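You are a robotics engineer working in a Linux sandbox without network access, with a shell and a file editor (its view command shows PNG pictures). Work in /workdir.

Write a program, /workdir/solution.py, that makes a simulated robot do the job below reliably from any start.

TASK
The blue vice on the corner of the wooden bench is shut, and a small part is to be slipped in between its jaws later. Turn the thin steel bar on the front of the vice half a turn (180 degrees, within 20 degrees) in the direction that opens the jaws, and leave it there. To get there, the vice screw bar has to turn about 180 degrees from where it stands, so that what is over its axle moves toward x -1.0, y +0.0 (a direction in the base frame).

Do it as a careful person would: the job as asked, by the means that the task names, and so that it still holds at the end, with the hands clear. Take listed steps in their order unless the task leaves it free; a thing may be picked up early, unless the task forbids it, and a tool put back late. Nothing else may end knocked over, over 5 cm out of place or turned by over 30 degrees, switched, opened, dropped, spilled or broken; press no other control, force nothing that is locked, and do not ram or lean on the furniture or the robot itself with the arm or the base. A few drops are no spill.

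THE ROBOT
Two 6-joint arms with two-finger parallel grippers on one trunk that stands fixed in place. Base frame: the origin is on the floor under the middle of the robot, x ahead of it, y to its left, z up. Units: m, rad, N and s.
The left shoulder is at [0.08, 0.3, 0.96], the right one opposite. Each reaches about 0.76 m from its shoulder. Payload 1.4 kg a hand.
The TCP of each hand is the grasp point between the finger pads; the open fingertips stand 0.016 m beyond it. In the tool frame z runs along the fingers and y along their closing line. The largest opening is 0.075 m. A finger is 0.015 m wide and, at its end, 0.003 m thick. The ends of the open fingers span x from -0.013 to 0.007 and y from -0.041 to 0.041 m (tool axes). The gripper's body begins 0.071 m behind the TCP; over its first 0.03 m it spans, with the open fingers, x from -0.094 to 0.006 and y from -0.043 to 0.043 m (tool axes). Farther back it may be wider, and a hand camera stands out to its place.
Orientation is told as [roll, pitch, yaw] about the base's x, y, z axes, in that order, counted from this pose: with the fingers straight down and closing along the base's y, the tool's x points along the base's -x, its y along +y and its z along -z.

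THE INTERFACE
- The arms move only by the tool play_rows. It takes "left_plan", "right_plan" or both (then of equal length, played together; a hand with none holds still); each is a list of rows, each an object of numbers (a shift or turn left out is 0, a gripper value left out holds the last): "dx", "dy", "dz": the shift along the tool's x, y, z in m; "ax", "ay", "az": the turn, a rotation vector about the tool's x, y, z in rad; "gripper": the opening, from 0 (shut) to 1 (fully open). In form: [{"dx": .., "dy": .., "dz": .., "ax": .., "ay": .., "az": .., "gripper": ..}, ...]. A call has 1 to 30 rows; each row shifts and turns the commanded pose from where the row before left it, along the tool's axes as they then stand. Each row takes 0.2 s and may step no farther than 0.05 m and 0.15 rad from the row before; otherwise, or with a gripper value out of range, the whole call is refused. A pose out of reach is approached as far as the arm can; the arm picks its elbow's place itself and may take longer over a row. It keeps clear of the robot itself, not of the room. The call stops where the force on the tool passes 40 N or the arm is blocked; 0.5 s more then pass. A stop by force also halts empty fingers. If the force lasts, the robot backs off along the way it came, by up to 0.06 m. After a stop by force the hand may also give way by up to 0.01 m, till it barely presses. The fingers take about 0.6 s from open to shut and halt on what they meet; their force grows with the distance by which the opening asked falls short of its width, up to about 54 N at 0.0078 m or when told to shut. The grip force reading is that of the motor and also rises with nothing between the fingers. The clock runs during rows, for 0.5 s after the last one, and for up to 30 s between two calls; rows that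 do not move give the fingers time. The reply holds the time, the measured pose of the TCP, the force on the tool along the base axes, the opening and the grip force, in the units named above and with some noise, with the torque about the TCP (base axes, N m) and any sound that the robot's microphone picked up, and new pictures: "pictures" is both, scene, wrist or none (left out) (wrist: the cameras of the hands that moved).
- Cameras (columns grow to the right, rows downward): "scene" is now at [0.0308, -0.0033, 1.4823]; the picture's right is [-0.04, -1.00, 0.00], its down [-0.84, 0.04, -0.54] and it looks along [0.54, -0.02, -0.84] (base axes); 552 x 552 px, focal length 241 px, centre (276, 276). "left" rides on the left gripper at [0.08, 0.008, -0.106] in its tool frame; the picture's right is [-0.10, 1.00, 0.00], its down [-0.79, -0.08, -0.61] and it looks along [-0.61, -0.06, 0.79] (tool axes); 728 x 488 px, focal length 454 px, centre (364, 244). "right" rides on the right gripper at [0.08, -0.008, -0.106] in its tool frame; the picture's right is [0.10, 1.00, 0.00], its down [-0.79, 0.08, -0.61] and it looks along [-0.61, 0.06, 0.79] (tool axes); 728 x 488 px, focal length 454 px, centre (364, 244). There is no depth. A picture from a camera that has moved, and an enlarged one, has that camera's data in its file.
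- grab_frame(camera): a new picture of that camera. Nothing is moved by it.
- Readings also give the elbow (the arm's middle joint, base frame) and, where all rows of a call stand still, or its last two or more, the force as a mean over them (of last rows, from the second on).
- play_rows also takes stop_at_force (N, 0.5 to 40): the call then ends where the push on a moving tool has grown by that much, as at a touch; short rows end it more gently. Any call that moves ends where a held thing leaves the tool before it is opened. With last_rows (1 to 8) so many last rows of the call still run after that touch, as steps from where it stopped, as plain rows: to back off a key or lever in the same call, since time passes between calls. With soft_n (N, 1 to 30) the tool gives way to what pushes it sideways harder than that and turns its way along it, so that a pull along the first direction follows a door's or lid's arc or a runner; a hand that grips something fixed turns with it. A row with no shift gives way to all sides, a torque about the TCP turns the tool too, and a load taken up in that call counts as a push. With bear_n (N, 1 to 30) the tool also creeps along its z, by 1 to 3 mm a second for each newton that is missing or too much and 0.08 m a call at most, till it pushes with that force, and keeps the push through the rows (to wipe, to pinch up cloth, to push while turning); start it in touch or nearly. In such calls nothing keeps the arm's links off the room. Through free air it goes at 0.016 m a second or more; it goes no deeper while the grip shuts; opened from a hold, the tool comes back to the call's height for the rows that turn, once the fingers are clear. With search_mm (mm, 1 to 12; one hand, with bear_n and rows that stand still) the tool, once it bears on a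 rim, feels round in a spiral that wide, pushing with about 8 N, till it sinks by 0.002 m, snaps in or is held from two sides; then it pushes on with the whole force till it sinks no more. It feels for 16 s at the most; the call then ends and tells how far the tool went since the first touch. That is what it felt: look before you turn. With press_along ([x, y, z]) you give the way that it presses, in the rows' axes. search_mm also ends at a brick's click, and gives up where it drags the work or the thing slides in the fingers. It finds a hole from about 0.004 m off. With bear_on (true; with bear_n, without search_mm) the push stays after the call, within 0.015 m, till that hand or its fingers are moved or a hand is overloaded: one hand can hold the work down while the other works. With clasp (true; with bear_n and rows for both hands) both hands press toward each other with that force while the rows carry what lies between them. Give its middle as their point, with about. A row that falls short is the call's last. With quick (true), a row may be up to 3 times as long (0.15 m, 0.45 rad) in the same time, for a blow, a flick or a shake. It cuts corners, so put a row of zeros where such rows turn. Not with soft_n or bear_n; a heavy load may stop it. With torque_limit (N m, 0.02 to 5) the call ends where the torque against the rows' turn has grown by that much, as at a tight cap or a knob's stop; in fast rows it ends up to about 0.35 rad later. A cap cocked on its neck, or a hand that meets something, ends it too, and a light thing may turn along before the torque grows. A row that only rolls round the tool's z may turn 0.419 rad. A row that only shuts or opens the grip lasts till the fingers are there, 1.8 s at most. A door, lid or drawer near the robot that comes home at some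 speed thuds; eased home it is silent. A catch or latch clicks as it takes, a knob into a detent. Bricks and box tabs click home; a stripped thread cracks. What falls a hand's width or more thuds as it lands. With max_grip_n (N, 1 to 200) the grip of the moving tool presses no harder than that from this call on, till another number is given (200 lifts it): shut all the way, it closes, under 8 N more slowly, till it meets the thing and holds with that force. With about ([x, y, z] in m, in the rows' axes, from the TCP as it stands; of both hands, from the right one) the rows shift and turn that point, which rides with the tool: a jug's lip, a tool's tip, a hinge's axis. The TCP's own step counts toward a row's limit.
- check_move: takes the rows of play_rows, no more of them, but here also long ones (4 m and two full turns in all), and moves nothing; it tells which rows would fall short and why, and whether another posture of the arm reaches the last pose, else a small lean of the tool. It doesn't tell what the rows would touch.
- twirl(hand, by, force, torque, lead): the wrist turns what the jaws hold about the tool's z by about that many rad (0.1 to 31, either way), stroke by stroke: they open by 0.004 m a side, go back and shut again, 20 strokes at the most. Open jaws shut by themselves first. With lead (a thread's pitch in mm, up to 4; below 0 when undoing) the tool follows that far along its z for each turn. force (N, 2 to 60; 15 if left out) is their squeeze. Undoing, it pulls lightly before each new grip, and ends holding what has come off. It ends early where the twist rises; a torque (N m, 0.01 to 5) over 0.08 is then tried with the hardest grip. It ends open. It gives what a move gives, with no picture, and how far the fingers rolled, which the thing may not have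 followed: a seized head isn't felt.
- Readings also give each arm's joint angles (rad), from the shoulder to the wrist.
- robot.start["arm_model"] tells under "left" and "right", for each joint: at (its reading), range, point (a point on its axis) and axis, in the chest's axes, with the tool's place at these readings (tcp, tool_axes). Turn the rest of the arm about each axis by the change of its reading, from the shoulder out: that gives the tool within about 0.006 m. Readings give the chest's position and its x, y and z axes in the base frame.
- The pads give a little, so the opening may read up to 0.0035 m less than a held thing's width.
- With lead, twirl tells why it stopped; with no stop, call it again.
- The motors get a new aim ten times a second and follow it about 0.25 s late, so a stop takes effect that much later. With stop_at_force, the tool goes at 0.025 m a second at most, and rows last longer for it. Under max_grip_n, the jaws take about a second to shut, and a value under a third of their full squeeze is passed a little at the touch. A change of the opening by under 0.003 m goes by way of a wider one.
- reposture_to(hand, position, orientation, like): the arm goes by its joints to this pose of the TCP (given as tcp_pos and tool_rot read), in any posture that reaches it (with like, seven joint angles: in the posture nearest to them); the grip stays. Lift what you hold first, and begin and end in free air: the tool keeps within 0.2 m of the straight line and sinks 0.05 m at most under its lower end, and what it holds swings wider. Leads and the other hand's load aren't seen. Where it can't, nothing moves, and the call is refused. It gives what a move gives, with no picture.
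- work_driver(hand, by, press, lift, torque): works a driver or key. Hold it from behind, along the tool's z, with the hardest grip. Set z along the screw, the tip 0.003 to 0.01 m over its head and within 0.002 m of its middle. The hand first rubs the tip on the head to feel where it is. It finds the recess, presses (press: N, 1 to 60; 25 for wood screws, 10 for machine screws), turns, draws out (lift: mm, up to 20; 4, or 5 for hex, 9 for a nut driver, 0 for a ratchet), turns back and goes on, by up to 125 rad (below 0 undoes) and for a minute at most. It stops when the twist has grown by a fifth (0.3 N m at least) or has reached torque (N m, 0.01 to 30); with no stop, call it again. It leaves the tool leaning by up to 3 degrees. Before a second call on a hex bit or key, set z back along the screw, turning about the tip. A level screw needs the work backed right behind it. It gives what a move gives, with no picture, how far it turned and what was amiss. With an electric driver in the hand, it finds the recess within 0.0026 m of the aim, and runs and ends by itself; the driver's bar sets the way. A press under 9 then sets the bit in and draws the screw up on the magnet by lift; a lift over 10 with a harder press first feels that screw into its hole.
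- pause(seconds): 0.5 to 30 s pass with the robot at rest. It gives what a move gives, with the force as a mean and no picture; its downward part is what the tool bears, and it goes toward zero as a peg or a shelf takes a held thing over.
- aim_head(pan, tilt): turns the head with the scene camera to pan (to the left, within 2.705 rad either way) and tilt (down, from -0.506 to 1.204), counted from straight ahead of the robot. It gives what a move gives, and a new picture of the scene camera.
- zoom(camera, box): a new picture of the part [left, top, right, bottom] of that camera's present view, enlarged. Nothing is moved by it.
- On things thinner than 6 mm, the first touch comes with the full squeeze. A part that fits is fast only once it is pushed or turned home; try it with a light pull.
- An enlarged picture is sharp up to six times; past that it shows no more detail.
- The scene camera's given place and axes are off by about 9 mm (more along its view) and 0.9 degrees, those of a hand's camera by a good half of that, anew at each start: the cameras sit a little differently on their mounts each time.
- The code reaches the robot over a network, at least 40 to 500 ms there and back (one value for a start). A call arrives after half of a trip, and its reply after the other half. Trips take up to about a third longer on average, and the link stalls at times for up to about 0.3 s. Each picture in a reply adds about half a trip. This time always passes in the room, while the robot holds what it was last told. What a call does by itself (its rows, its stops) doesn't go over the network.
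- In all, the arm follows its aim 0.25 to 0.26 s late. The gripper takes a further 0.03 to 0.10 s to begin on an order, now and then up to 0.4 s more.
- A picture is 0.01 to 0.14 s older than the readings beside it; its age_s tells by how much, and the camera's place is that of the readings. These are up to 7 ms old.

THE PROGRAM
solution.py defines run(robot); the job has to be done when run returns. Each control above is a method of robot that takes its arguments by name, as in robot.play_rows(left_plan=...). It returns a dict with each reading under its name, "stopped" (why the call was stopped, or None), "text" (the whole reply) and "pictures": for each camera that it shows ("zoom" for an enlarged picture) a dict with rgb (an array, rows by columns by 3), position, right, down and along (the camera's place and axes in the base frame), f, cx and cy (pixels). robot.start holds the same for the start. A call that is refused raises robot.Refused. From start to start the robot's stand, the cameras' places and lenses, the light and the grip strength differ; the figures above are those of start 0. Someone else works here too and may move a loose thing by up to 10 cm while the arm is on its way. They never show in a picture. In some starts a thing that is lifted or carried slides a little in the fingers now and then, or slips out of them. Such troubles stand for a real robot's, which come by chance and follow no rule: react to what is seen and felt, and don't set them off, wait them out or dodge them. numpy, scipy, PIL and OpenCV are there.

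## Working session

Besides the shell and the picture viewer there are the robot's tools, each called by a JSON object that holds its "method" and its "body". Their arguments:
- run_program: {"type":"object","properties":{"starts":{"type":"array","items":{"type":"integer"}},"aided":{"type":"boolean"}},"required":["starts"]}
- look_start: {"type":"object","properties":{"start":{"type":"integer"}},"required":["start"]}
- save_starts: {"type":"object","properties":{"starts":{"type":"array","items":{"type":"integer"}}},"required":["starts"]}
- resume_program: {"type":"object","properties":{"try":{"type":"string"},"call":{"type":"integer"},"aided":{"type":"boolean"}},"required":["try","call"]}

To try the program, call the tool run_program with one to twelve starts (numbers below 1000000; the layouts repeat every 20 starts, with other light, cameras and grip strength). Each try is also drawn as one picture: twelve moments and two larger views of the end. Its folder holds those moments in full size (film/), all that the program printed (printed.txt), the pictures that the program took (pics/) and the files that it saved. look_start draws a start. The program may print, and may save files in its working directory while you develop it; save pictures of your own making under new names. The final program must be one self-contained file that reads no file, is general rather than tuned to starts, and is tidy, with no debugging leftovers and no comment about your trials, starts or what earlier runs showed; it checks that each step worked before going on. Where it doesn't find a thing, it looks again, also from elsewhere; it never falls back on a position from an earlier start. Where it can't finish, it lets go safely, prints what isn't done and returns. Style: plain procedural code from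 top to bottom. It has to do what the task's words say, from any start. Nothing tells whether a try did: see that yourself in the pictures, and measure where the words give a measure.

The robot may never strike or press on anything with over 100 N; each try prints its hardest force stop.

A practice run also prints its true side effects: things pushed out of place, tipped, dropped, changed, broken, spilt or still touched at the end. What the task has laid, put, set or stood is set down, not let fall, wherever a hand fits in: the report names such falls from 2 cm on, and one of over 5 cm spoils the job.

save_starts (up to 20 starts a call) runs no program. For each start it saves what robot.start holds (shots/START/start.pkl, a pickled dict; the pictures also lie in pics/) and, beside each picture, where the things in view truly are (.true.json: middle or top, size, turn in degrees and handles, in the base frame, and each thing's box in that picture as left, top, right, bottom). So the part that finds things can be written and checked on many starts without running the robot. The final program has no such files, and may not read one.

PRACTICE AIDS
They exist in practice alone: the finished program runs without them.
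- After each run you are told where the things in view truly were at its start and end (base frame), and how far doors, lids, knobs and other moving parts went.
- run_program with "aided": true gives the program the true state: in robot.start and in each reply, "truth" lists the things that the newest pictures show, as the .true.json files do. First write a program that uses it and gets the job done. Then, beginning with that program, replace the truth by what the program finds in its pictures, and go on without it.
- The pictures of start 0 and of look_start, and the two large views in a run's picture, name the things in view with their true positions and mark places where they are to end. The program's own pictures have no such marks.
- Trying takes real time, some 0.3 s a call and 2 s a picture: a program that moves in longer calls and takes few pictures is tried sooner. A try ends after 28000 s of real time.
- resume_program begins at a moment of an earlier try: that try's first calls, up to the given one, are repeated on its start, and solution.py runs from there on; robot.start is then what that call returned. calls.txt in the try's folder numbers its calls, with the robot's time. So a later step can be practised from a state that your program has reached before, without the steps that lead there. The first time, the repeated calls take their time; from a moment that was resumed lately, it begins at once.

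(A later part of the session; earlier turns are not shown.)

{"method": "run_program", "body": {"starts": [0,1,2,3,4,5,7,8,9,10,12,14], "aided": true}}

```text
start 0: the program ran to its end; ended at 22 s after 10 calls; force stops 0; side effects: none; picture: runs/004_start0/film.png
truly, at the start (base frame, m): vice screw bar middle [0.48, 0.15, 0.926], turned to -0.0 degrees (shut 0.0, open 200.0); vice jaw middle [0.48, 0.225, 0.95], slid to -0.0 (shut 0.0, open 0.08)
truly, at the end (base frame, m): vice screw bar middle [0.48, 0.147, 0.926], turned to 147.1 degrees (shut 0.0, open 200.0); vice jaw middle [0.48, 0.222, 0.95], slid to 0.0025 (shut 0.0, open 0.08)
truly, parts that move: vice screw bar turns from 0 (shut) to 200 (open) degrees: -0 at the start, -0 to 147.1 on the way, 147.1 at the end; vice jaw slides from 0 (shut) to 80 (open) mm: -0 at the start, -0 to 2.5 on the way, 2.5 at the end
start 0.0 [0.3974, -0.3024, 0.8844] [-0.005, -0.002, 0.002] [-0.8, 0.7, -0.3] [-0.03, -0.02, -0.03] 0.0749 0.0 [-0.003, 0.468, 0.0, 1.628, 1.044, 1.576, -0.005] None [('vice screw bar', -0.0), ('vice jaw', -0.0)]
zoom0 ['stopped', 'text', '6.00 times; it has an f, cx and cy of its own', 'truth', 'pictures']
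look 3.7 [0.4407, 0.0597, 0.9276] [1.565, 0.0, -0.002] [-4.3, -2.4, 4.1] [-0.04, 0.03, -0.02] 0.0749 0.1 [0.428, 0.913, 0.0, 1.763, -1.091, 0.429, 1.559] None [('vice screw bar', -0.0), ('vice jaw', -0.0)]
near 5.5 [0.48, 0.1069, 0.931] [1.572, -0.017, 0.005] [-0.5, -0.4, 1.1] [0.01, -0.03, 0.07] 0.0749 0.0 [0.478, 1.068, 0.0, 1.41, -0.913, 0.473, 1.559] None [('vice screw bar', -0.0), ('vice jaw', -0.0)]
at 7.0 [0.4795, 0.1428, 0.9317] [1.574, -0.017, 0.005] [-5.0, -2.3, 2.1] [0.02, -0.12, 0.04] 0.0749 0.1 [0.538, 1.126, 0.0, 1.283, -0.845, 0.532, 1.559] None [('vice screw bar', -0.0), ('vice jaw', -0.0)]
shut 8.3 [0.4804, 0.1435, 0.9303] [1.573, -0.008, 0.0] [-2.1, -1.8, 1.8] [0.06, 0.01, 0.03] 0.0292 54.1 [0.538, 1.129, 0.0, 1.283, -0.845, 0.539, 1.566] None [('vice screw bar', 0.0), ('vice jaw', 0.0)]
turn 13.3 [0.4783, 0.1391, 0.9366] [-1.587, -0.537, -3.102] [-2.5, -6.6, 4.2] [0.17, 0.33, -0.14] 0.0294 53.9 [0.614, 0.855, 0.0, 1.74, -1.049, 0.583, -1.014] None [('vice screw bar', 147.1), ('vice jaw', 0.0025)]
open 14.7 [0.4801, 0.1428, 0.9287] [-1.576, -0.523, -3.133] [-1.4, -1.7, 1.9] [-0.03, 0.07, 0.09] 0.0752 0.0 [0.625, 0.871, 0.0, 1.737, -1.044, 0.618, -1.042] None [('vice screw bar', 147.1), ('vice jaw', 0.0025)]
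back 16.1 [0.4797, 0.0969, 0.9197] [-1.566, -0.537, 3.138] [4.6, 3.6, -2.3] [-0.02, 0.04, -0.05] 0.0752 0.1 [0.543, 0.822, 0.0, 1.88, -1.121, 0.543, -1.042] None [('vice screw bar', 147.1), ('vice jaw', 0.0025)]
look2 21.3 [0.4413, 0.062, 0.9327] [1.576, -0.016, -0.005] [-0.9, 1.3, 1.4] [-0.03, 0.01, -0.05] 0.0752 0.0 [0.431, 0.909, 0.0, 1.759, -1.112, 0.436, 1.567] None [('vice screw bar', 147.1), ('vice jaw', 0.0025)]
zoom1 ['stopped', 'text', '6.00 times; it has an f, cx and cy of its own', 'truth', 'pictures']

start 1: the program ran to its end; ended at 19 s after 10 calls; force stops 0; side effects: none; picture: runs/004_start1/film.png
truly, at the start (base frame, m): vice screw bar middle [0.53, 0.05, 0.926], turned to -0.0 degrees (shut 0.0, open 200.0); vice jaw middle [0.53, 0.125, 0.95], slid to -0.0 (shut 0.0, open 0.08); spare wireless card middle [0.534, 0.611, 0.966], turned -180.0 degrees; bottom left parts cabinet drawer middle [0.534, 0.635, 0.909], slid to 0.0 (shut 0.0, open 0.125); memory module middle [0.534, 0.601, 1.039], turned 178.0 degrees; third left parts cabinet drawer middle [0.534, 0.635, 0.982], slid to 0.0 (shut 0.0, open 0.125); second left parts cabinet drawer middle [0.534, 0.635, 1.055], slid to 0.0 (shut 0.0, open 0.125)
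truly, at the end (base frame, m): vice screw bar middle [0.53, 0.048, 0.926], turned to 101.1 degrees (shut 0.0, open 200.0); vice jaw middle [0.53, 0.123, 0.95], slid to 0.0017 (shut 0.0, open 0.08); spare wireless card middle [0.534, 0.611, 0.966], turned -180.0 degrees; bottom left parts cabinet drawer middle [0.534, 0.635, 0.909], slid to 0.0 (shut 0.0, open 0.125); memory module middle [0.534, 0.601, 1.039], turned 178.0 degrees; third left parts cabinet drawer middle [0.534, 0.635, 0.982], slid to 0.0 (shut 0.0, open 0.125); second left parts cabinet drawer middle [0.534, 0.635, 1.055], slid to 0.0 (shut 0.0, open 0.125)
truly, parts that move: vice screw bar turns from 0 (shut) to 200 (open) degrees: -0 at the start, -0 to 101.1 on the way, 101.1 at the end; vice jaw slides from 0 (shut) to 80 (open) mm: -0 at the start, -0 to 1.7 on the way, 1.7 at the end; bottom left parts cabinet drawer slides from 0 (shut) to 125 (open) mm: 0 at the start, 0 to 0 on the way, 0 at the end; third left parts cabinet drawer slides from 0 (shut) to 125 (open) mm: 0 at the start, 0 to 0 on the way, 0 at the end; second left parts cabinet drawer slides from 0 (shut) to 125 (open) mm: 0 at the start, 0 to 0 on the way, 0 at the end
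start 0.0 [0.3958, -0.3002, 0.8843] [-0.007, 0.007, 0.009] [0.0, 0.2, -0.1] [-0.02, 0.0, 0.0] 0.0751 0.1 [0.003, 0.468, 0.0, 1.628, 1.051, 1.578, -0.005] None [('vice screw bar', -0.0), ('vice jaw', -0.0)]
zoom0 ['stopped', 'text', '6.00 times; it has an f, cx and cy of its own', 'truth', 'pictures']
look 3.6 [0.4935, -0.0426, 0.9342] [1.578, -0.021, -0.012] [-2.2, -0.7, 3.3] [0.0, 0.0, -0.04] 0.0751 0.1 [0.188, 0.953, 0.0, 1.663, -1.084, 0.201, 1.587] None [('vice screw bar', -0.0), ('vice jaw', -0.0)]
near 5.3 [0.5283, 0.0078, 0.9318] [1.574, -0.005, 0.0] [-5.8, -2.0, 2.3] [0.04, -0.01, 0.03] 0.0751 0.1 [0.269, 1.096, 0.0, 1.353, -0.89, 0.271, 1.576] None [('vice screw bar', -0.0), ('vice jaw', -0.0)]
at 6.8 [0.5293, 0.0426, 0.9321] [1.576, -0.007, 0.0] [-3.6, -2.2, 1.6] [0.01, 0.0, 0.08] 0.0751 0.1 [0.332, 1.134, 0.0, 1.269, -0.846, 0.332, 1.576] None [('vice screw bar', -0.0), ('vice jaw', -0.0)]
shut 8.2 [0.5291, 0.0427, 0.9233] [1.566, 0.019, -0.002] [-2.4, -1.4, 0.8] [-0.27, -0.06, -0.2] 0.0292 57.5 [0.332, 1.148, 0.0, 1.267, -0.827, 0.333, 1.573] None [('vice screw bar', 0.0), ('vice jaw', 0.0)]
turn 11.7 [0.5372, 0.0415, 0.9128] [-1.497, -1.41, 3.053] [10.2, 3.9, 0.1] [-0.28, 0.32, 1.13] 0.0297 57.9 [0.36, 0.92, 0.0, 1.574, -0.892, 0.377, -0.19] None [('vice screw bar', 100.9), ('vice jaw', 0.0017)]
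open 13.2 [0.5384, 0.0412, 0.9121] [-1.483, -1.408, 3.037] [2.3, 0.8, -0.1] [0.01, 0.02, -0.03] 0.075 0.1 [0.36, 0.922, 0.0, 1.573, -0.885, 0.379, -0.197] None [('vice screw bar', 101.1), ('vice jaw', 0.0017)]
back 14.6 [0.5299, -0.0029, 0.919] [-1.555, -1.41, 3.119] [1.7, 1.5, -0.7] [0.03, -0.03, -0.08] 0.075 0.2 [0.276, 0.855, 0.0, 1.693, -0.967, 0.283, -0.169] None [('vice screw bar', 101.1), ('vice jaw', 0.0017)]
look2 18.4 [0.4916, -0.0376, 0.9306] [1.571, -0.011, -0.002] [3.3, 0.4, -1.7] [-0.01, -0.05, 0.05] 0.075 0.1 [0.199, 0.956, 0.0, 1.658, -1.047, 0.201, 1.564] None [('vice screw bar', 101.1), ('vice jaw', 0.0017)]
zoom1 ['stopped', 'text', '6.00 times; it has an f, cx and cy of its own', 'truth', 'pictures']

start 2: the program ran to its end; ended at 16 s after 10 calls; force stops 0; side effects: none; picture: runs/004_start2/film.png
truly, at the start (base frame, m): vice screw bar middle [0.43, 0.1, 0.926], turned to -0.0 degrees (shut 0.0, open 200.0); memory module middle [0.434, 0.651, 1.039], turned 178.0 degrees; second left parts cabinet drawer middle [0.434, 0.685, 1.055], slid to 0.0 (shut 0.0, open 0.125); third left parts cabinet drawer middle [0.434, 0.685, 0.982], slid to 0.0 (shut 0.0, open 0.125); top left parts cabinet drawer middle [0.434, 0.685, 1.128], slid to 0.0 (shut 0.0, open 0.125); bottom left parts cabinet drawer middle [0.434, 0.685, 0.909], slid to 0.0 (shut 0.0, open 0.125); memory module middle [0.531, 0.651, 1.039], turned 180.0 degrees; vice jaw middle [0.43, 0.175, 0.95], slid to -0.0 (shut 0.0, open 0.08); second second parts cabinet drawer middle [0.532, 0.685, 1.055], slid to 0.0 (shut 0.0, open 0.125); third second parts cabinet drawer middle [0.532, 0.685, 0.982], slid to 0.0 (shut 0.0, open 0.125); laptop hard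 disk middle [0.532, 0.687, 0.968], turned 90.0 degrees; top second parts cabinet drawer middle [0.532, 0.685, 1.128], slid to 0.0 (shut 0.0, open 0.125); bottom second parts cabinet drawer middle [0.532, 0.685, 0.909], slid to 0.0 (shut 0.0, open 0.125)
truly, at the end (base frame, m): vice screw bar middle [0.43, 0.099, 0.926], turned to 67.3 degrees (shut 0.0, open 200.0); vice jaw middle [0.43, 0.173, 0.95], slid to 0.0011 (shut 0.0, open 0.08); memory module middle [0.434, 0.651, 1.039], turned 178.0 degrees; second left parts cabinet drawer middle [0.434, 0.685, 1.055], slid to 0.0 (shut 0.0, open 0.125); third left parts cabinet drawer middle [0.434, 0.685, 0.982], slid to 0.0 (shut 0.0, open 0.125); top left parts cabinet drawer middle [0.434, 0.685, 1.128], slid to 0.0 (shut 0.0, open 0.125); bottom left parts cabinet drawer middle [0.434, 0.685, 0.909], slid to 0.0 (shut 0.0, open 0.125); memory module middle [0.531, 0.651, 1.039], turned 180.0 degrees; second second parts cabinet drawer middle [0.532, 0.685, 1.055], slid to 0.0 (shut 0.0, open 0.125); third second parts cabinet drawer middle [0.532, 0.685, 0.982], slid to 0.0 (shut 0.0, open 0.125); laptop hard disk middle [0.532, 0.687, 0.968], turned 90.0 degrees; top second parts cabinet drawer middle [0.532, 0.685, 1.128], slid to 0.0 (shut 0.0, open 0.125); bottom second parts cabinet drawer middle [0.532, 0.685, 0.909], slid to 0.0 (shut 0.0, open 0.125)
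truly, parts that move: vice screw bar turns from 0 (shut) to 200 (open) degrees: -0 at the start, -0 to 67.3 on the way, 67.3 at the end; second left parts cabinet drawer slides from 0 (shut) to 125 (open) mm: 0 at the start, 0 to 0 on the way, 0 at the end; third left parts cabinet drawer slides from 0 (shut) to 125 (open) mm: 0 at the start, 0 to 0 on the way, 0 at the end; top left parts cabinet drawer slides from 0 (shut) to 125 (open) mm: 0 at the start, 0 to 0 on the way, 0 at the end; bottom left parts cabinet drawer slides from 0 (shut) to 125 (open) mm: 0 at the start, 0 to 0 on the way, 0 at the end; vice jaw slides from 0 (shut) to 80 (open) mm: -0 at the start, -0 to 1.1 on the way, 1.1 at the end; second second parts cabinet drawer slides from 0 (shut) to 125 (open) mm: 0 at the start, 0 to 0 on the way, 0 at the end; third second parts cabinet drawer slides from 0 (shut) to 125 (open) mm: 0 at the start, 0 to 0 on the way, 0 at the end
start 0.0 [0.3972, -0.3007, 0.8847] [0.007, 0.0, -0.002] [-0.6, -0.2, 0.2] [0.01, -0.02, 0.0] 0.075 0.1 [-0.005, 0.466, 0.0, 1.628, 1.045, 1.564, -0.003] None [('vice screw bar', -0.0), ('vice jaw', -0.0)]
zoom0 ['stopped', 'text', '6.00 times; it has an f, cx and cy of its own', 'truth', 'pictures']
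look 3.5 [0.3896, 0.0095, 0.9291] [1.573, -0.002, -0.002] [-2.5, -1.6, 3.6] [-0.05, 0.04, -0.03] 0.075 0.0 [0.367, 0.771, 0.0, 2.107, -1.309, 0.368, 1.573] None [('vice screw bar', -0.0), ('vice jaw', -0.0)]
near 5.1 [0.4277, 0.0584, 0.9305] [1.576, -0.011, 0.005] [-6.7, -3.9, 3.8] [0.06, -0.07, 0.05] 0.075 0.1 [0.436, 0.887, 0.0, 1.824, -1.15, 0.431, 1.571] None [('vice screw bar', -0.0), ('vice jaw', -0.0)]
at 6.5 [0.4288, 0.0938, 0.93] [1.576, -0.011, 0.007] [-4.0, -2.3, 1.9] [-0.02, -0.1, 0.05] 0.075 0.0 [0.503, 0.929, 0.0, 1.731, -1.101, 0.497, 1.571] None [('vice screw bar', -0.0), ('vice jaw', -0.0)]
shut 7.7 [0.4292, 0.0939, 0.93] [1.576, -0.007, 0.004] [-2.9, -1.4, 2.8] [0.28, 0.0, 0.01] 0.0291 54.3 [0.503, 0.93, 0.0, 1.73, -1.1, 0.501, 1.573] None [('vice screw bar', 0.1), ('vice jaw', 0.0)]
turn 10.3 [0.4298, 0.0928, 0.9279] [1.567, -1.174, 0.005] [0.3, -1.5, 1.6] [-0.44, 0.25, -1.07] 0.0291 53.7 [0.529, 0.756, 0.0, 1.868, -1.051, 0.527, 0.394] None [('vice screw bar', 67.2), ('vice jaw', 0.0011)]
open 11.5 [0.4299, 0.0938, 0.9272] [1.571, -1.213, 0.005] [-0.8, -0.6, 0.5] [-0.02, 0.12, 0.03] 0.0746 0.0 [0.532, 0.756, 0.0, 1.869, -1.054, 0.529, 0.358] None [('vice screw bar', 67.3), ('vice jaw', 0.0011)]
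back 12.9 [0.4302, 0.0466, 0.9201] [1.557, -1.202, 0.012] [3.1, 1.2, -2.3] [-0.03, 0.07, -0.05] 0.0746 0.2 [0.438, 0.717, 0.0, 1.984, -1.119, 0.438, 0.358] None [('vice screw bar', 67.3), ('vice jaw', 0.0011)]
look2 15.7 [0.3901, 0.0111, 0.9301] [1.572, -0.01, 0.003] [-3.7, -0.8, 3.1] [0.0, -0.05, -0.06] 0.0746 0.2 [0.368, 0.768, 0.0, 2.1, -1.299, 0.365, 1.562] None [('vice screw bar', 67.3), ('vice jaw', 0.0011)]
zoom1 ['stopped', 'text', '6.00 times; it has an f, cx and cy of its own', 'truth', 'pictures']

start 3: the program ran to its end; ended at 18 s after 10 calls; force stops 0; side effects: none; picture: runs/004_start3/film.png
truly, at the start (base frame, m): vice screw bar middle [0.48, 0.1, 0.926], turned to -0.0 degrees (shut 0.0, open 200.0); vice jaw middle [0.48, 0.175, 0.95], slid to -0.0 (shut 0.0, open 0.08); spare wireless card middle [0.484, 0.661, 0.966], turned -180.0 degrees; memory module middle [0.484, 0.651, 1.039], turned 178.0 degrees; third left parts cabinet drawer middle [0.484, 0.685, 0.982], slid to 0.0 (shut 0.0, open 0.125)
truly, at the end (base frame, m): vice screw bar middle [0.48, 0.099, 0.926], turned to 73.2 degrees (shut 0.0, open 200.0); vice jaw middle [0.48, 0.173, 0.95], slid to 0.0012 (shut 0.0, open 0.08); spare wireless card middle [0.484, 0.661, 0.966], turned -180.0 degrees; memory module middle [0.484, 0.651, 1.039], turned 178.0 degrees; bottom left parts cabinet drawer middle [0.484, 0.685, 0.909], slid to 0.0 (shut 0.0, open 0.125); third left parts cabinet drawer middle [0.484, 0.685, 0.982], slid to 0.0 (shut 0.0, open 0.125)
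truly, parts that move: vice screw bar turns from 0 (shut) to 200 (open) degrees: -0 at the start, -0 to 73.2 on the way, 73.2 at the end; vice jaw slides from 0 (shut) to 80 (open) mm: -0 at the start, -0 to 1.2 on the way, 1.2 at the end; third left parts cabinet drawer slides from 0 (shut) to 125 (open) mm: 0 at the start, 0 to 0 on the way, 0 at the end; bottom left parts cabinet drawer slides from 0 (shut) to 125 (open) mm: 0 at the start, 0 to 0 on the way, 0 at the end
start 0.0 [0.397, -0.2994, 0.8842] [-0.005, 0.0, 0.009] [-0.7, 0.7, -0.4] [0.04, 0.01, -0.03] 0.0748 0.0 [0.005, 0.468, 0.0, 1.628, 1.045, 1.576, -0.003] None [('vice screw bar', -0.0), ('vice jaw', -0.0)]
zoom0 ['stopped', 'text', '6.00 times; it has an f, cx and cy of its own', 'truth', 'pictures']
look 3.7 [0.4403, 0.0082, 0.9292] [1.566, 0.005, -0.009] [-3.3, -1.4, 2.2] [0.01, 0.02, -0.03] 0.0748 0.1 [0.323, 0.859, 0.0, 1.878, -1.15, 0.332, 1.562] None [('vice screw bar', -0.0), ('vice jaw', -0.0)]
near 5.5 [0.4804, 0.059, 0.9317] [1.574, -0.014, -0.002] [-4.2, -2.4, 2.5] [0.03, -0.07, 0.01] 0.0748 0.1 [0.393, 1.004, 0.0, 1.55, -0.991, 0.394, 1.564] None [('vice screw bar', -0.0), ('vice jaw', -0.0)]
at 7.1 [0.4799, 0.093, 0.9308] [1.574, -0.016, -0.002] [-4.2, -2.3, 1.9] [0.03, -0.14, 0.06] 0.0748 0.1 [0.456, 1.047, 0.0, 1.461, -0.946, 0.456, 1.564] None [('vice screw bar', -0.0), ('vice jaw', -0.0)]
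shut 8.5 [0.4804, 0.0933, 0.9284] [1.571, -0.002, -0.002] [-4.3, -2.7, 2.7] [-0.59, -0.1, -0.22] 0.0297 56.3 [0.456, 1.054, 0.0, 1.457, -0.941, 0.457, 1.571] None [('vice screw bar', 0.0), ('vice jaw', 0.0)]
turn 11.5 [0.4821, 0.0914, 0.9218] [1.541, -1.277, 0.026] [2.9, 0.6, -0.2] [-0.09, 0.12, -0.46] 0.0295 56.0 [0.478, 0.876, 0.0, 1.635, -0.922, 0.48, 0.278] None [('vice screw bar', 73.2), ('vice jaw', 0.0012)]
open 12.9 [0.4818, 0.0926, 0.9223] [1.555, -1.295, 0.016] [1.7, -0.8, -1.0] [0.01, 0.09, 0.03] 0.0749 0.1 [0.482, 0.876, 0.0, 1.637, -0.932, 0.48, 0.267] None [('vice screw bar', 73.2), ('vice jaw', 0.0012)]
back 14.4 [0.4799, 0.048, 0.9194] [1.546, -1.285, 0.021] [6.9, 3.7, -4.0] [-0.06, 0.15, -0.06] 0.0749 0.0 [0.398, 0.822, 0.0, 1.758, -0.991, 0.401, 0.269] None [('vice screw bar', 73.2), ('vice jaw', 0.0012)]
look2 17.4 [0.4422, 0.0118, 0.9317] [1.576, -0.014, -0.002] [0.7, 0.4, 2.8] [0.0, 0.07, 0.01] 0.0749 0.1 [0.33, 0.869, 0.0, 1.855, -1.168, 0.332, 1.569] None [('vice screw bar', 73.2), ('vice jaw', 0.0012)]
zoom1 ['stopped', 'text', '6.00 times; it has an f, cx and cy of its own', 'truth', 'pictures']

start 4: the program ran to its end; ended at 19 s after 10 calls; force stops 0; side effects: none; picture: runs/004_start4/film.png
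truly, at the start (base frame, m): vice screw bar middle [0.48, 0.15, 0.926], turned to -0.0 degrees (shut 0.0, open 200.0); vice jaw middle [0.48, 0.225, 0.95], slid to -0.0 (shut 0.0, open 0.08)
truly, at the end (base frame, m): vice screw bar middle [0.48, 0.149, 0.926], turned to 24.3 degrees (shut 0.0, open 200.0); vice jaw middle [0.48, 0.224, 0.95], slid to 0.0004 (shut 0.0, open 0.08)
truly, parts that move: vice screw bar turns from 0 (shut) to 200 (open) degrees: -0 at the start, -0 to 24.3 on the way, 24.3 at the end; vice jaw slides from 0 (shut) to 80 (open) mm: -0 at the start, -0 to 0.4 on the way, 0.4 at the end
start 0.0 [0.3982, -0.3028, 0.8844] [-0.009, -0.005, 0.0] [-0.2, 0.9, -0.4] [0.01, 0.0, 0.04] 0.075 0.0 [-0.003, 0.468, 0.0, 1.627, 1.042, 1.58, -0.003] None [('vice screw bar', -0.0), ('vice jaw', -0.0)]
zoom0 ['stopped', 'text', '6.00 times; it has an f, cx and cy of its own', 'truth', 'pictures']
look 4.2 [0.4399, 0.0581, 0.9301] [1.572, 0.002, 0.0] [-3.1, -1.7, 2.4] [-0.04, 0.04, -0.01] 0.075 0.0 [0.426, 0.909, 0.0, 1.772, -1.115, 0.426, 1.578] None [('vice screw bar', -0.0), ('vice jaw', -0.0)]
near 6.4 [0.4794, 0.107, 0.9337] [1.579, -0.009, 0.002] [-6.0, -3.1, 3.6] [0.02, -0.05, 0.06] 0.075 0.0 [0.478, 1.065, 0.0, 1.417, -0.929, 0.478, 1.578] None [('vice screw bar', -0.0), ('vice jaw', -0.0)]
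at 8.3 [0.4803, 0.1429, 0.9349] [1.579, -0.009, 0.002] [-8.0, -4.0, 1.9] [0.09, -0.08, 0.06] 0.075 0.0 [0.538, 1.124, 0.0, 1.283, -0.853, 0.536, 1.576] None [('vice screw bar', -0.0), ('vice jaw', -0.0)]
shut 10.3 [0.489, 0.144, 0.9375] [1.593, -0.044, -0.04] [-0.7, -1.0, 0.4] [-0.05, -0.15, -0.12] 0.0098 51.1 [0.534, 1.127, 0.0, 1.276, -0.873, 0.574, 1.562] None [('vice screw bar', -0.0), ('vice jaw', -0.0)]
turn 12.3 [0.4882, 0.1442, 0.9458] [1.609, -0.478, -0.033] [4.4, 1.1, 2.1] [-0.08, 0.32, -0.19] 0.0098 50.9 [0.538, 1.07, 0.0, 1.29, -0.852, 0.553, 1.148] None [('vice screw bar', 24.2), ('vice jaw', 0.0004)]
open 14.0 [0.4844, 0.1445, 0.9337] [1.578, -0.482, -0.016] [0.6, 0.2, 0.3] [0.03, 0.03, -0.05] 0.0751 0.1 [0.541, 1.068, 0.0, 1.307, -0.819, 0.553, 1.1] None [('vice screw bar', 24.3), ('vice jaw', 0.0004)]
back 15.8 [0.4808, 0.0957, 0.9187] [1.566, -0.452, -0.002] [5.3, 3.4, -2.5] [-0.03, 0.1, -0.05] 0.0751 0.1 [0.463, 1.016, 0.0, 1.48, -0.913, 0.468, 1.108] None [('vice screw bar', 24.3), ('vice jaw', 0.0004)]
look2 17.8 [0.4418, 0.0622, 0.9204] [1.564, 0.009, -0.004] [3.9, 1.2, -4.0] [-0.01, -0.03, -0.07] 0.0751 0.0 [0.431, 0.937, 0.0, 1.751, -1.103, 0.435, 1.566] None [('vice screw bar', 24.3), ('vice jaw', 0.0004)]
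zoom1 ['stopped', 'text', '6.00 times; it has an f, cx and cy of its own', 'truth', 'pictures']

start 5: the program ran to its end; ended at 18 s after 10 calls; force stops 0; side effects: none; picture: runs/004_start5/film.png
truly, at the start (base frame, m): vice screw bar middle [0.53, 0.05, 0.926], turned to -0.0 degrees (shut 0.0, open 200.0); vice jaw middle [0.53, 0.125, 0.95], slid to -0.0 (shut 0.0, open 0.08); memory module middle [0.534, 0.601, 1.039], turned 178.0 degrees; third left parts cabinet drawer middle [0.534, 0.635, 0.982], slid to 0.0 (shut 0.0, open 0.125); second left parts cabinet drawer middle [0.534, 0.635, 1.055], slid to 0.0 (shut 0.0, open 0.125)
truly, at the end (base frame, m): vice screw bar middle [0.53, 0.048, 0.926], turned to 97.6 degrees (shut 0.0, open 200.0); vice jaw middle [0.53, 0.123, 0.95], slid to 0.0016 (shut 0.0, open 0.08); bottom left parts cabinet drawer middle [0.534, 0.635, 0.909], slid to 0.0 (shut 0.0, open 0.125); memory module middle [0.534, 0.601, 1.039], turned 178.0 degrees; third left parts cabinet drawer middle [0.534, 0.635, 0.982], slid to 0.0 (shut 0.0, open 0.125); second left parts cabinet drawer middle [0.534, 0.635, 1.055], slid to 0.0 (shut 0.0, open 0.125)
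truly, parts that move: vice screw bar turns from 0 (shut) to 200 (open) degrees: -0 at the start, -0 to 97.6 on the way, 97.6 at the end; vice jaw slides from 0 (shut) to 80 (open) mm: -0 at the start, -0 to 1.6 on the way, 1.6 at the end; third left parts cabinet drawer slides from 0 (shut) to 125 (open) mm: 0 at the start, 0 to 0 on the way, 0 at the end; second left parts cabinet drawer slides from 0 (shut) to 125 (open) mm: 0 at the start, 0 to 0 on the way, 0 at the end; bottom left parts cabinet drawer slides from 0 (shut) to 125 (open) mm: 0 at the start, 0 to 0 on the way, 0 at the end
start 0.0 [0.3968, -0.2999, 0.8842] [-0.007, 0.002, 0.009] [0.3, -0.1, -0.3] [-0.01, -0.02, 0.0] 0.0749 0.2 [0.005, 0.468, 0.0, 1.628, 1.047, 1.578, -0.003] None [('vice screw bar', -0.0), ('vice jaw', -0.0)]
zoom0 ['stopped', 'text', '6.00 times; it has an f, cx and cy of its own', 'truth', 'pictures']
look 3.5 [0.4933, -0.0406, 0.9328] [1.576, -0.016, -0.019] [0.6, 0.4, 2.6] [-0.01, 0.03, -0.03] 0.0749 0.0 [0.192, 0.953, 0.0, 1.667, -1.075, 0.211, 1.58] None [('vice screw bar', -0.0), ('vice jaw', -0.0)]
near 5.1 [0.5284, 0.0083, 0.931] [1.574, -0.004, 0.002] [-7.7, -2.4, 1.7] [0.01, -0.05, 0.04] 0.0749 0.0 [0.271, 1.101, 0.0, 1.347, -0.894, 0.269, 1.581] None [('vice screw bar', -0.0), ('vice jaw', -0.0)]
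at 6.5 [0.5288, 0.0428, 0.932] [1.576, -0.004, 0.002] [-5.5, -2.0, 1.4] [0.03, 0.02, 0.03] 0.0749 0.1 [0.332, 1.136, 0.0, 1.265, -0.848, 0.33, 1.583] None [('vice screw bar', -0.0), ('vice jaw', -0.0)]
shut 8.2 [0.5293, 0.0435, 0.9246] [1.565, 0.01, -0.003] [-3.3, -2.6, -0.1] [0.03, -0.01, -0.23] 0.0292 55.0 [0.333, 1.145, 0.0, 1.269, -0.826, 0.337, 1.566] None [('vice screw bar', 0.2), ('vice jaw', 0.0)]
turn 11.4 [0.5351, 0.0418, 0.9167] [-1.492, -1.468, 3.054] [13.5, 4.8, 0.2] [-0.39, 0.2, 1.44] 0.0292 54.7 [0.36, 0.918, 0.0, 1.566, -0.89, 0.37, -0.124] None [('vice screw bar', 97.3), ('vice jaw', 0.0016)]
open 13.0 [0.5359, 0.0417, 0.9155] [-1.483, -1.463, 3.044] [0.4, 0.4, -0.4] [-0.01, 0.0, 0.0] 0.075 0.1 [0.358, 0.92, 0.0, 1.564, -0.887, 0.37, -0.131] None [('vice screw bar', 97.6), ('vice jaw', 0.0016)]
back 14.4 [0.5312, -0.0031, 0.9187] [-1.509, -1.478, 3.075] [2.6, 1.5, -2.1] [0.01, -0.05, -0.07] 0.075 0.0 [0.274, 0.862, 0.0, 1.67, -0.942, 0.279, -0.113] None [('vice screw bar', 97.6), ('vice jaw', 0.0016)]
look2 17.9 [0.4904, -0.0382, 0.9303] [1.573, -0.012, -0.002] [-2.2, -0.9, -0.4] [0.03, -0.03, -0.09] 0.075 0.1 [0.199, 0.955, 0.0, 1.665, -1.056, 0.199, 1.566] None [('vice screw bar', 97.6), ('vice jaw', 0.0016)]
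zoom1 ['stopped', 'text', '6.00 times; it has an f, cx and cy of its own', 'truth', 'pictures']

start 7: the program ran to its end; ended at 22 s after 10 calls; force stops 0; side effects: none; picture: runs/004_start7/film.png
truly, at the start (base frame, m): vice screw bar middle [0.48, 0.1, 0.926], turned to -0.0 degrees (shut 0.0, open 200.0); vice jaw middle [0.48, 0.175, 0.95], slid to -0.0 (shut 0.0, open 0.08); memory module middle [0.484, 0.651, 1.039], turned 178.0 degrees; third left parts cabinet drawer middle [0.484, 0.685, 0.982], slid to 0.0 (shut 0.0, open 0.125)
truly, at the end (base frame, m): vice screw bar middle [0.48, 0.098, 0.926], turned to 138.2 degrees (shut 0.0, open 200.0); vice jaw middle [0.48, 0.172, 0.95], slid to 0.0023 (shut 0.0, open 0.08); memory module middle [0.484, 0.651, 1.039], turned 178.0 degrees; bottom left parts cabinet drawer middle [0.484, 0.685, 0.909], slid to 0.0 (shut 0.0, open 0.125); third left parts cabinet drawer middle [0.484, 0.685, 0.982], slid to 0.0 (shut 0.0, open 0.125)
truly, parts that move: vice screw bar turns from 0 (shut) to 200 (open) degrees: -0 at the start, -0 to 138.2 on the way, 138.2 at the end; vice jaw slides from 0 (shut) to 80 (open) mm: -0 at the start, -0 to 2.3 on the way, 2.3 at the end; third left parts cabinet drawer slides from 0 (shut) to 125 (open) mm: 0 at the start, 0 to 0 on the way, 0 at the end; bottom left parts cabinet drawer slides from 0 (shut) to 125 (open) mm: 0 at the start, 0 to 0 on the way, 0 at the end
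start 0.0 [0.3975, -0.3025, 0.8847] [-0.007, -0.003, 0.0] [0.0, -0.7, 0.4] [0.0, -0.02, 0.01] 0.0751 0.2 [-0.003, 0.466, 0.0, 1.628, 1.044, 1.578, -0.003] None [('vice screw bar', -0.0), ('vice jaw', -0.0)]
zoom0 ['stopped', 'text', '6.00 times; it has an f, cx and cy of its own', 'truth', 'pictures']
look 3.7 [0.4394, 0.0086, 0.928] [1.567, 0.002, -0.007] [-4.6, -1.4, 2.9] [-0.01, 0.02, 0.01] 0.0751 0.0 [0.325, 0.862, 0.0, 1.878, -1.157, 0.332, 1.56] None [('vice screw bar', -0.0), ('vice jaw', -0.0)]
near 5.5 [0.4787, 0.0577, 0.9314] [1.572, -0.012, 0.0] [-6.3, -2.7, 2.4] [0.06, -0.07, 0.02] 0.0751 0.0 [0.393, 0.998, 0.0, 1.562, -0.993, 0.393, 1.562] None [('vice screw bar', -0.0), ('vice jaw', -0.0)]
at 7.1 [0.479, 0.0925, 0.9316] [1.578, -0.018, 0.0] [-5.9, -3.1, 2.8] [0.05, -0.1, 0.05] 0.0751 0.0 [0.454, 1.045, 0.0, 1.464, -0.953, 0.454, 1.566] None [('vice screw bar', -0.0), ('vice jaw', -0.0)]
shut 9.0 [0.4804, 0.0934, 0.9367] [1.592, -0.028, 0.009] [-0.6, 0.1, 0.9] [0.5, 0.1, 0.19] 0.0291 57.8 [0.454, 1.052, 0.0, 1.445, -0.974, 0.445, 1.587] None [('vice screw bar', 0.2), ('vice jaw', 0.0)]
turn 13.6 [0.467, 0.093, 0.9393] [-1.594, -0.745, -3.051] [-9.8, -10.3, 4.0] [0.84, 0.36, -1.05] 0.0299 57.8 [0.524, 0.768, 0.0, 1.873, -1.11, 0.449, -0.791] None [('vice screw bar', 137.9), ('vice jaw', 0.0023)]
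open 14.9 [0.4789, 0.0928, 0.9328] [-1.585, -0.722, -3.126] [-3.1, -2.0, 1.2] [0.09, -0.01, 0.05] 0.0749 0.1 [0.529, 0.784, 0.0, 1.871, -1.105, 0.524, -0.831] None [('vice screw bar', 138.2), ('vice jaw', 0.0023)]
back 16.4 [0.48, 0.0464, 0.9188] [-1.562, -0.752, 3.136] [4.5, 2.9, -2.2] [-0.04, 0.1, -0.04] 0.0749 0.1 [0.435, 0.756, 0.0, 1.976, -1.145, 0.435, -0.833] None [('vice screw bar', 138.2), ('vice jaw', 0.0023)]
look2 21.4 [0.4406, 0.0113, 0.9321] [1.576, -0.016, -0.004] [2.3, 0.7, 1.9] [-0.06, 0.04, 0.01] 0.0749 0.0 [0.33, 0.866, 0.0, 1.864, -1.178, 0.333, 1.573] None [('vice screw bar', 138.2), ('vice jaw', 0.0023)]
zoom1 ['stopped', 'text', '6.00 times; it has an f, cx and cy of its own', 'truth', 'pictures']

start 8: the program ran to its end; ended at 21 s after 10 calls; force stops 0; side effects: none; picture: runs/004_start8/film.png
truly, at the start (base frame, m): vice screw bar middle [0.48, 0.15, 0.926], turned to -0.0 degrees (shut 0.0, open 200.0); vice jaw middle [0.48, 0.225, 0.95], slid to -0.0 (shut 0.0, open 0.08)
truly, at the end (base frame, m): vice screw bar middle [0.48, 0.148, 0.926], turned to 88.9 degrees (shut 0.0, open 200.0); vice jaw middle [0.48, 0.223, 0.95], slid to 0.0015 (shut 0.0, open 0.08)
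truly, parts that move: vice screw bar turns from 0 (shut) to 200 (open) degrees: -0 at the start, -0 to 88.9 on the way, 88.9 at the end; vice jaw slides from 0 (shut) to 80 (open) mm: -0 at the start, -0 to 1.5 on the way, 1.5 at the end
start 0.0 [0.3974, -0.3001, 0.8846] [-0.007, -0.002, 0.007] [0.9, 0.7, -0.1] [0.01, -0.04, -0.04] 0.075 0.1 [0.003, 0.468, 0.0, 1.628, 1.044, 1.578, -0.003] None [('vice screw bar', -0.0), ('vice jaw', -0.0)]
zoom0 ['stopped', 'text', '6.00 times; it has an f, cx and cy of its own', 'truth', 'pictures']
look 4.0 [0.441, 0.0601, 0.9287] [1.569, 0.002, -0.004] [-6.0, -2.3, 3.1] [-0.06, 0.03, 0.06] 0.075 0.2 [0.428, 0.913, 0.0, 1.763, -1.103, 0.433, 1.569] None [('vice screw bar', -0.0), ('vice jaw', -0.0)]
near 6.0 [0.4807, 0.1104, 0.9308] [1.576, -0.012, 0.002] [-8.6, -4.2, 3.1] [0.1, -0.1, 0.09] 0.075 0.0 [0.483, 1.077, 0.0, 1.398, -0.915, 0.482, 1.569] None [('vice screw bar', -0.0), ('vice jaw', -0.0)]
at 7.8 [0.4795, 0.1445, 0.933] [1.576, -0.012, 0.002] [-6.5, -3.8, 2.5] [0.01, -0.09, 0.05] 0.075 0.0 [0.541, 1.127, 0.0, 1.281, -0.848, 0.539, 1.569] None [('vice screw bar', -0.0), ('vice jaw', -0.0)]
shut 9.5 [0.4799, 0.1449, 0.9381] [1.588, -0.026, 0.005] [1.0, -0.2, 1.6] [0.58, 0.13, 0.3] 0.0292 57.9 [0.541, 1.126, 0.0, 1.272, -0.864, 0.536, 1.576] None [('vice screw bar', 0.1), ('vice jaw', 0.0)]
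turn 13.1 [0.4726, 0.1445, 0.9434] [-2.936, -1.553, -1.74] [-5.1, -5.3, 5.4] [-0.1, 0.43, -1.48] 0.0295 57.8 [0.586, 0.878, 0.0, 1.553, -0.892, 0.55, 0.024] None [('vice screw bar', 88.9), ('vice jaw', 0.0015)]
open 14.7 [0.4803, 0.1447, 0.9346] [-1.716, -1.513, -2.988] [-0.7, -1.6, 2.7] [0.03, 0.04, 0.09] 0.075 0.2 [0.586, 0.894, 0.0, 1.553, -0.89, 0.578, -0.045] None [('vice screw bar', 88.9), ('vice jaw', 0.0015)]
back 16.4 [0.4807, 0.0973, 0.9192] [-1.314, -1.54, 2.882] [4.0, 3.0, -1.4] [-0.03, 0.12, -0.07] 0.075 0.0 [0.504, 0.846, 0.0, 1.702, -0.96, 0.508, -0.045] None [('vice screw bar', 88.9), ('vice jaw', 0.0015)]
look2 20.2 [0.439, 0.0636, 0.9317] [1.578, -0.012, -0.002] [2.6, 1.6, 0.6] [-0.02, 0.01, 0.03] 0.075 0.1 [0.436, 0.911, 0.0, 1.763, -1.121, 0.438, 1.573] None [('vice screw bar', 88.9), ('vice jaw', 0.0015)]
zoom1 ['stopped', 'text', '6.00 times; it has an f, cx and cy of its own', 'truth', 'pictures']

start 9: the program ran to its end; ended at 18 s after 10 calls; force stops 0; side effects: none; picture: runs/004_start9/film.png
truly, at the start (base frame, m): vice screw bar middle [0.53, 0.05, 0.926], turned to -0.0 degrees (shut 0.0, open 200.0); vice jaw middle [0.53, 0.125, 0.95], slid to -0.0 (shut 0.0, open 0.08); bottom left parts cabinet drawer middle [0.534, 0.635, 0.909], slid to 0.0 (shut 0.0, open 0.125); memory module middle [0.534, 0.601, 1.039], turned 178.0 degrees; third left parts cabinet drawer middle [0.534, 0.635, 0.982], slid to 0.0 (shut 0.0, open 0.125); second left parts cabinet drawer middle [0.534, 0.635, 1.055], slid to 0.0 (shut 0.0, open 0.125)
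truly, at the end (base frame, m): vice screw bar middle [0.53, 0.05, 0.926], turned to 19.2 degrees (shut 0.0, open 200.0); vice jaw middle [0.53, 0.124, 0.95], slid to 0.0003 (shut 0.0, open 0.08); spare wireless card middle [0.534, 0.611, 0.966], turned -180.0 degrees; bottom left parts cabinet drawer middle [0.534, 0.635, 0.909], slid to 0.0 (shut 0.0, open 0.125); memory module middle [0.534, 0.601, 1.039], turned 178.0 degrees; third left parts cabinet drawer middle [0.534, 0.635, 0.982], slid to 0.0 (shut 0.0, open 0.125); second left parts cabinet drawer middle [0.534, 0.635, 1.055], slid to 0.0 (shut 0.0, open 0.125)
truly, parts that move: vice screw bar turns from 0 (shut) to 200 (open) degrees: -0 at the start, -0 to 19.2 on the way, 19.2 at the end; vice jaw slides from 0 (shut) to 80 (open) mm: -0 at the start, -0 to 0.3 on the way, 0.3 at the end; bottom left parts cabinet drawer slides from 0 (shut) to 125 (open) mm: 0 at the start, 0 to 0 on the way, 0 at the end; third left parts cabinet drawer slides from 0 (shut) to 125 (open) mm: 0 at the start, 0 to 0 on the way, 0 at the end; second left parts cabinet drawer slides from 0 (shut) to 125 (open) mm: 0 at the start, 0 to 0 on the way, 0 at the end
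start 0.0 [0.3984, -0.3001, 0.8845] [-0.007, -0.003, 0.007] [0.1, 0.0, 1.6] [-0.02, -0.03, 0.01] 0.0751 0.0 [0.003, 0.468, 0.0, 1.627, 1.042, 1.578, -0.003] None [('vice screw bar', -0.0), ('vice jaw', -0.0)]
zoom0 ['stopped', 'text', '6.00 times; it has an f, cx and cy of its own', 'truth', 'pictures']
look 4.2 [0.4942, -0.0405, 0.9313] [1.578, -0.012, -0.016] [-0.3, -0.4, 2.8] [-0.04, 0.04, -0.02] 0.0751 0.1 [0.192, 0.962, 0.0, 1.66, -1.082, 0.209, 1.588] None [('vice screw bar', -0.0), ('vice jaw', -0.0)]
near 6.2 [0.5284, 0.0073, 0.9307] [1.578, -0.007, 0.002] [-8.3, -3.0, 3.7] [0.01, -0.06, 0.06] 0.0751 0.1 [0.269, 1.103, 0.0, 1.349, -0.906, 0.267, 1.588] None [('vice screw bar', -0.0), ('vice jaw', -0.0)]
at 8.1 [0.5287, 0.0427, 0.9316] [1.578, -0.004, 0.002] [-6.5, -3.1, 2.2] [0.04, -0.03, 0.04] 0.0751 0.0 [0.332, 1.14, 0.0, 1.267, -0.859, 0.33, 1.588] None [('vice screw bar', -0.0), ('vice jaw', -0.0)]
shut 9.7 [0.5301, 0.0437, 0.9348] [1.582, -0.021, 0.003] [1.3, -0.4, 0.6] [0.47, 0.09, 0.01] 0.0275 60.1 [0.332, 1.138, 0.0, 1.253, -0.852, 0.328, 1.578] None [('vice screw bar', 0.1), ('vice jaw', 0.0)]
turn 11.5 [0.5311, 0.0439, 0.9402] [1.588, -0.454, 0.005] [6.0, 1.4, 1.9] [0.09, 0.18, -0.04] 0.0261 59.7 [0.333, 1.082, 0.0, 1.274, -0.836, 0.321, 1.164] None [('vice screw bar', 18.9), ('vice jaw', 0.0003)]
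open 13.5 [0.5312, 0.0429, 0.941] [1.59, -0.452, 0.005] [0.4, -1.0, 1.1] [0.03, 0.04, 0.01] 0.0745 0.1 [0.332, 1.082, 0.0, 1.274, -0.84, 0.319, 1.171] None [('vice screw bar', 19.2), ('vice jaw', 0.0003)]
back 15.2 [0.5298, -0.0037, 0.9188] [1.569, -0.417, -0.001] [8.7, 3.1, -2.9] [-0.01, 0.11, -0.09] 0.0745 0.1 [0.25, 1.061, 0.0, 1.396, -0.88, 0.253, 1.147] None [('vice screw bar', 19.2), ('vice jaw', 0.0003)]
look2 17.0 [0.4908, -0.0381, 0.9227] [1.574, 0.002, 0.0] [7.7, 1.6, -3.5] [0.01, 0.05, -0.07] 0.0745 0.1 [0.199, 0.983, 0.0, 1.655, -1.084, 0.199, 1.588] None [('vice screw bar', 19.2), ('vice jaw', 0.0003)]
zoom1 ['stopped', 'text', '6.00 times; it has an f, cx and cy of its own', 'truth', 'pictures']

start 10: the program ran to its end; ended at 17 s after 10 calls; force stops 0; side effects: none; picture: runs/004_start10/film.png
truly, at the start (base frame, m): vice screw bar middle [0.43, 0.1, 0.926], turned to -0.0 degrees (shut 0.0, open 200.0); memory module middle [0.434, 0.651, 1.039], turned 178.0 degrees; second left parts cabinet drawer middle [0.434, 0.685, 1.055], slid to 0.0 (shut 0.0, open 0.125); third left parts cabinet drawer middle [0.434, 0.685, 0.982], slid to 0.0 (shut 0.0, open 0.125); top left parts cabinet drawer middle [0.434, 0.685, 1.128], slid to 0.0 (shut 0.0, open 0.125); bottom left parts cabinet drawer middle [0.434, 0.685, 0.909], slid to 0.0 (shut 0.0, open 0.125); memory module middle [0.531, 0.651, 1.039], turned 180.0 degrees; vice jaw middle [0.43, 0.175, 0.95], slid to -0.0 (shut 0.0, open 0.08); second second parts cabinet drawer middle [0.532, 0.685, 1.055], slid to 0.0 (shut 0.0, open 0.125); third second parts cabinet drawer middle [0.532, 0.685, 0.982], slid to 0.0 (shut 0.0, open 0.125); laptop hard disk middle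 [0.532, 0.687, 0.968], turned 90.0 degrees; top second parts cabinet drawer middle [0.532, 0.685, 1.128], slid to 0.0 (shut 0.0, open 0.125); bottom second parts cabinet drawer middle [0.532, 0.685, 0.909], slid to 0.0 (shut 0.0, open 0.125)
truly, at the end (base frame, m): vice screw bar middle [0.43, 0.099, 0.926], turned to 77.7 degrees (shut 0.0, open 200.0); vice jaw middle [0.43, 0.173, 0.95], slid to 0.0013 (shut 0.0, open 0.08); memory module middle [0.434, 0.651, 1.039], turned 178.0 degrees; second left parts cabinet drawer middle [0.434, 0.685, 1.055], slid to 0.0 (shut 0.0, open 0.125); third left parts cabinet drawer middle [0.434, 0.685, 0.982], slid to 0.0 (shut 0.0, open 0.125); top left parts cabinet drawer middle [0.434, 0.685, 1.128], slid to 0.0 (shut 0.0, open 0.125); bottom left parts cabinet drawer middle [0.434, 0.685, 0.909], slid to 0.0 (shut 0.0, open 0.125); memory module middle [0.531, 0.651, 1.039], turned 180.0 degrees; second second parts cabinet drawer middle [0.532, 0.685, 1.055], slid to 0.0 (shut 0.0, open 0.125); third second parts cabinet drawer middle [0.532, 0.685, 0.982], slid to 0.0 (shut 0.0, open 0.125); laptop hard disk middle [0.532, 0.687, 0.968], turned 90.0 degrees; top second parts cabinet drawer middle [0.532, 0.685, 1.128], slid to 0.0 (shut 0.0, open 0.125); bottom second parts cabinet drawer middle [0.532, 0.685, 0.909], slid to 0.0 (shut 0.0, open 0.125)
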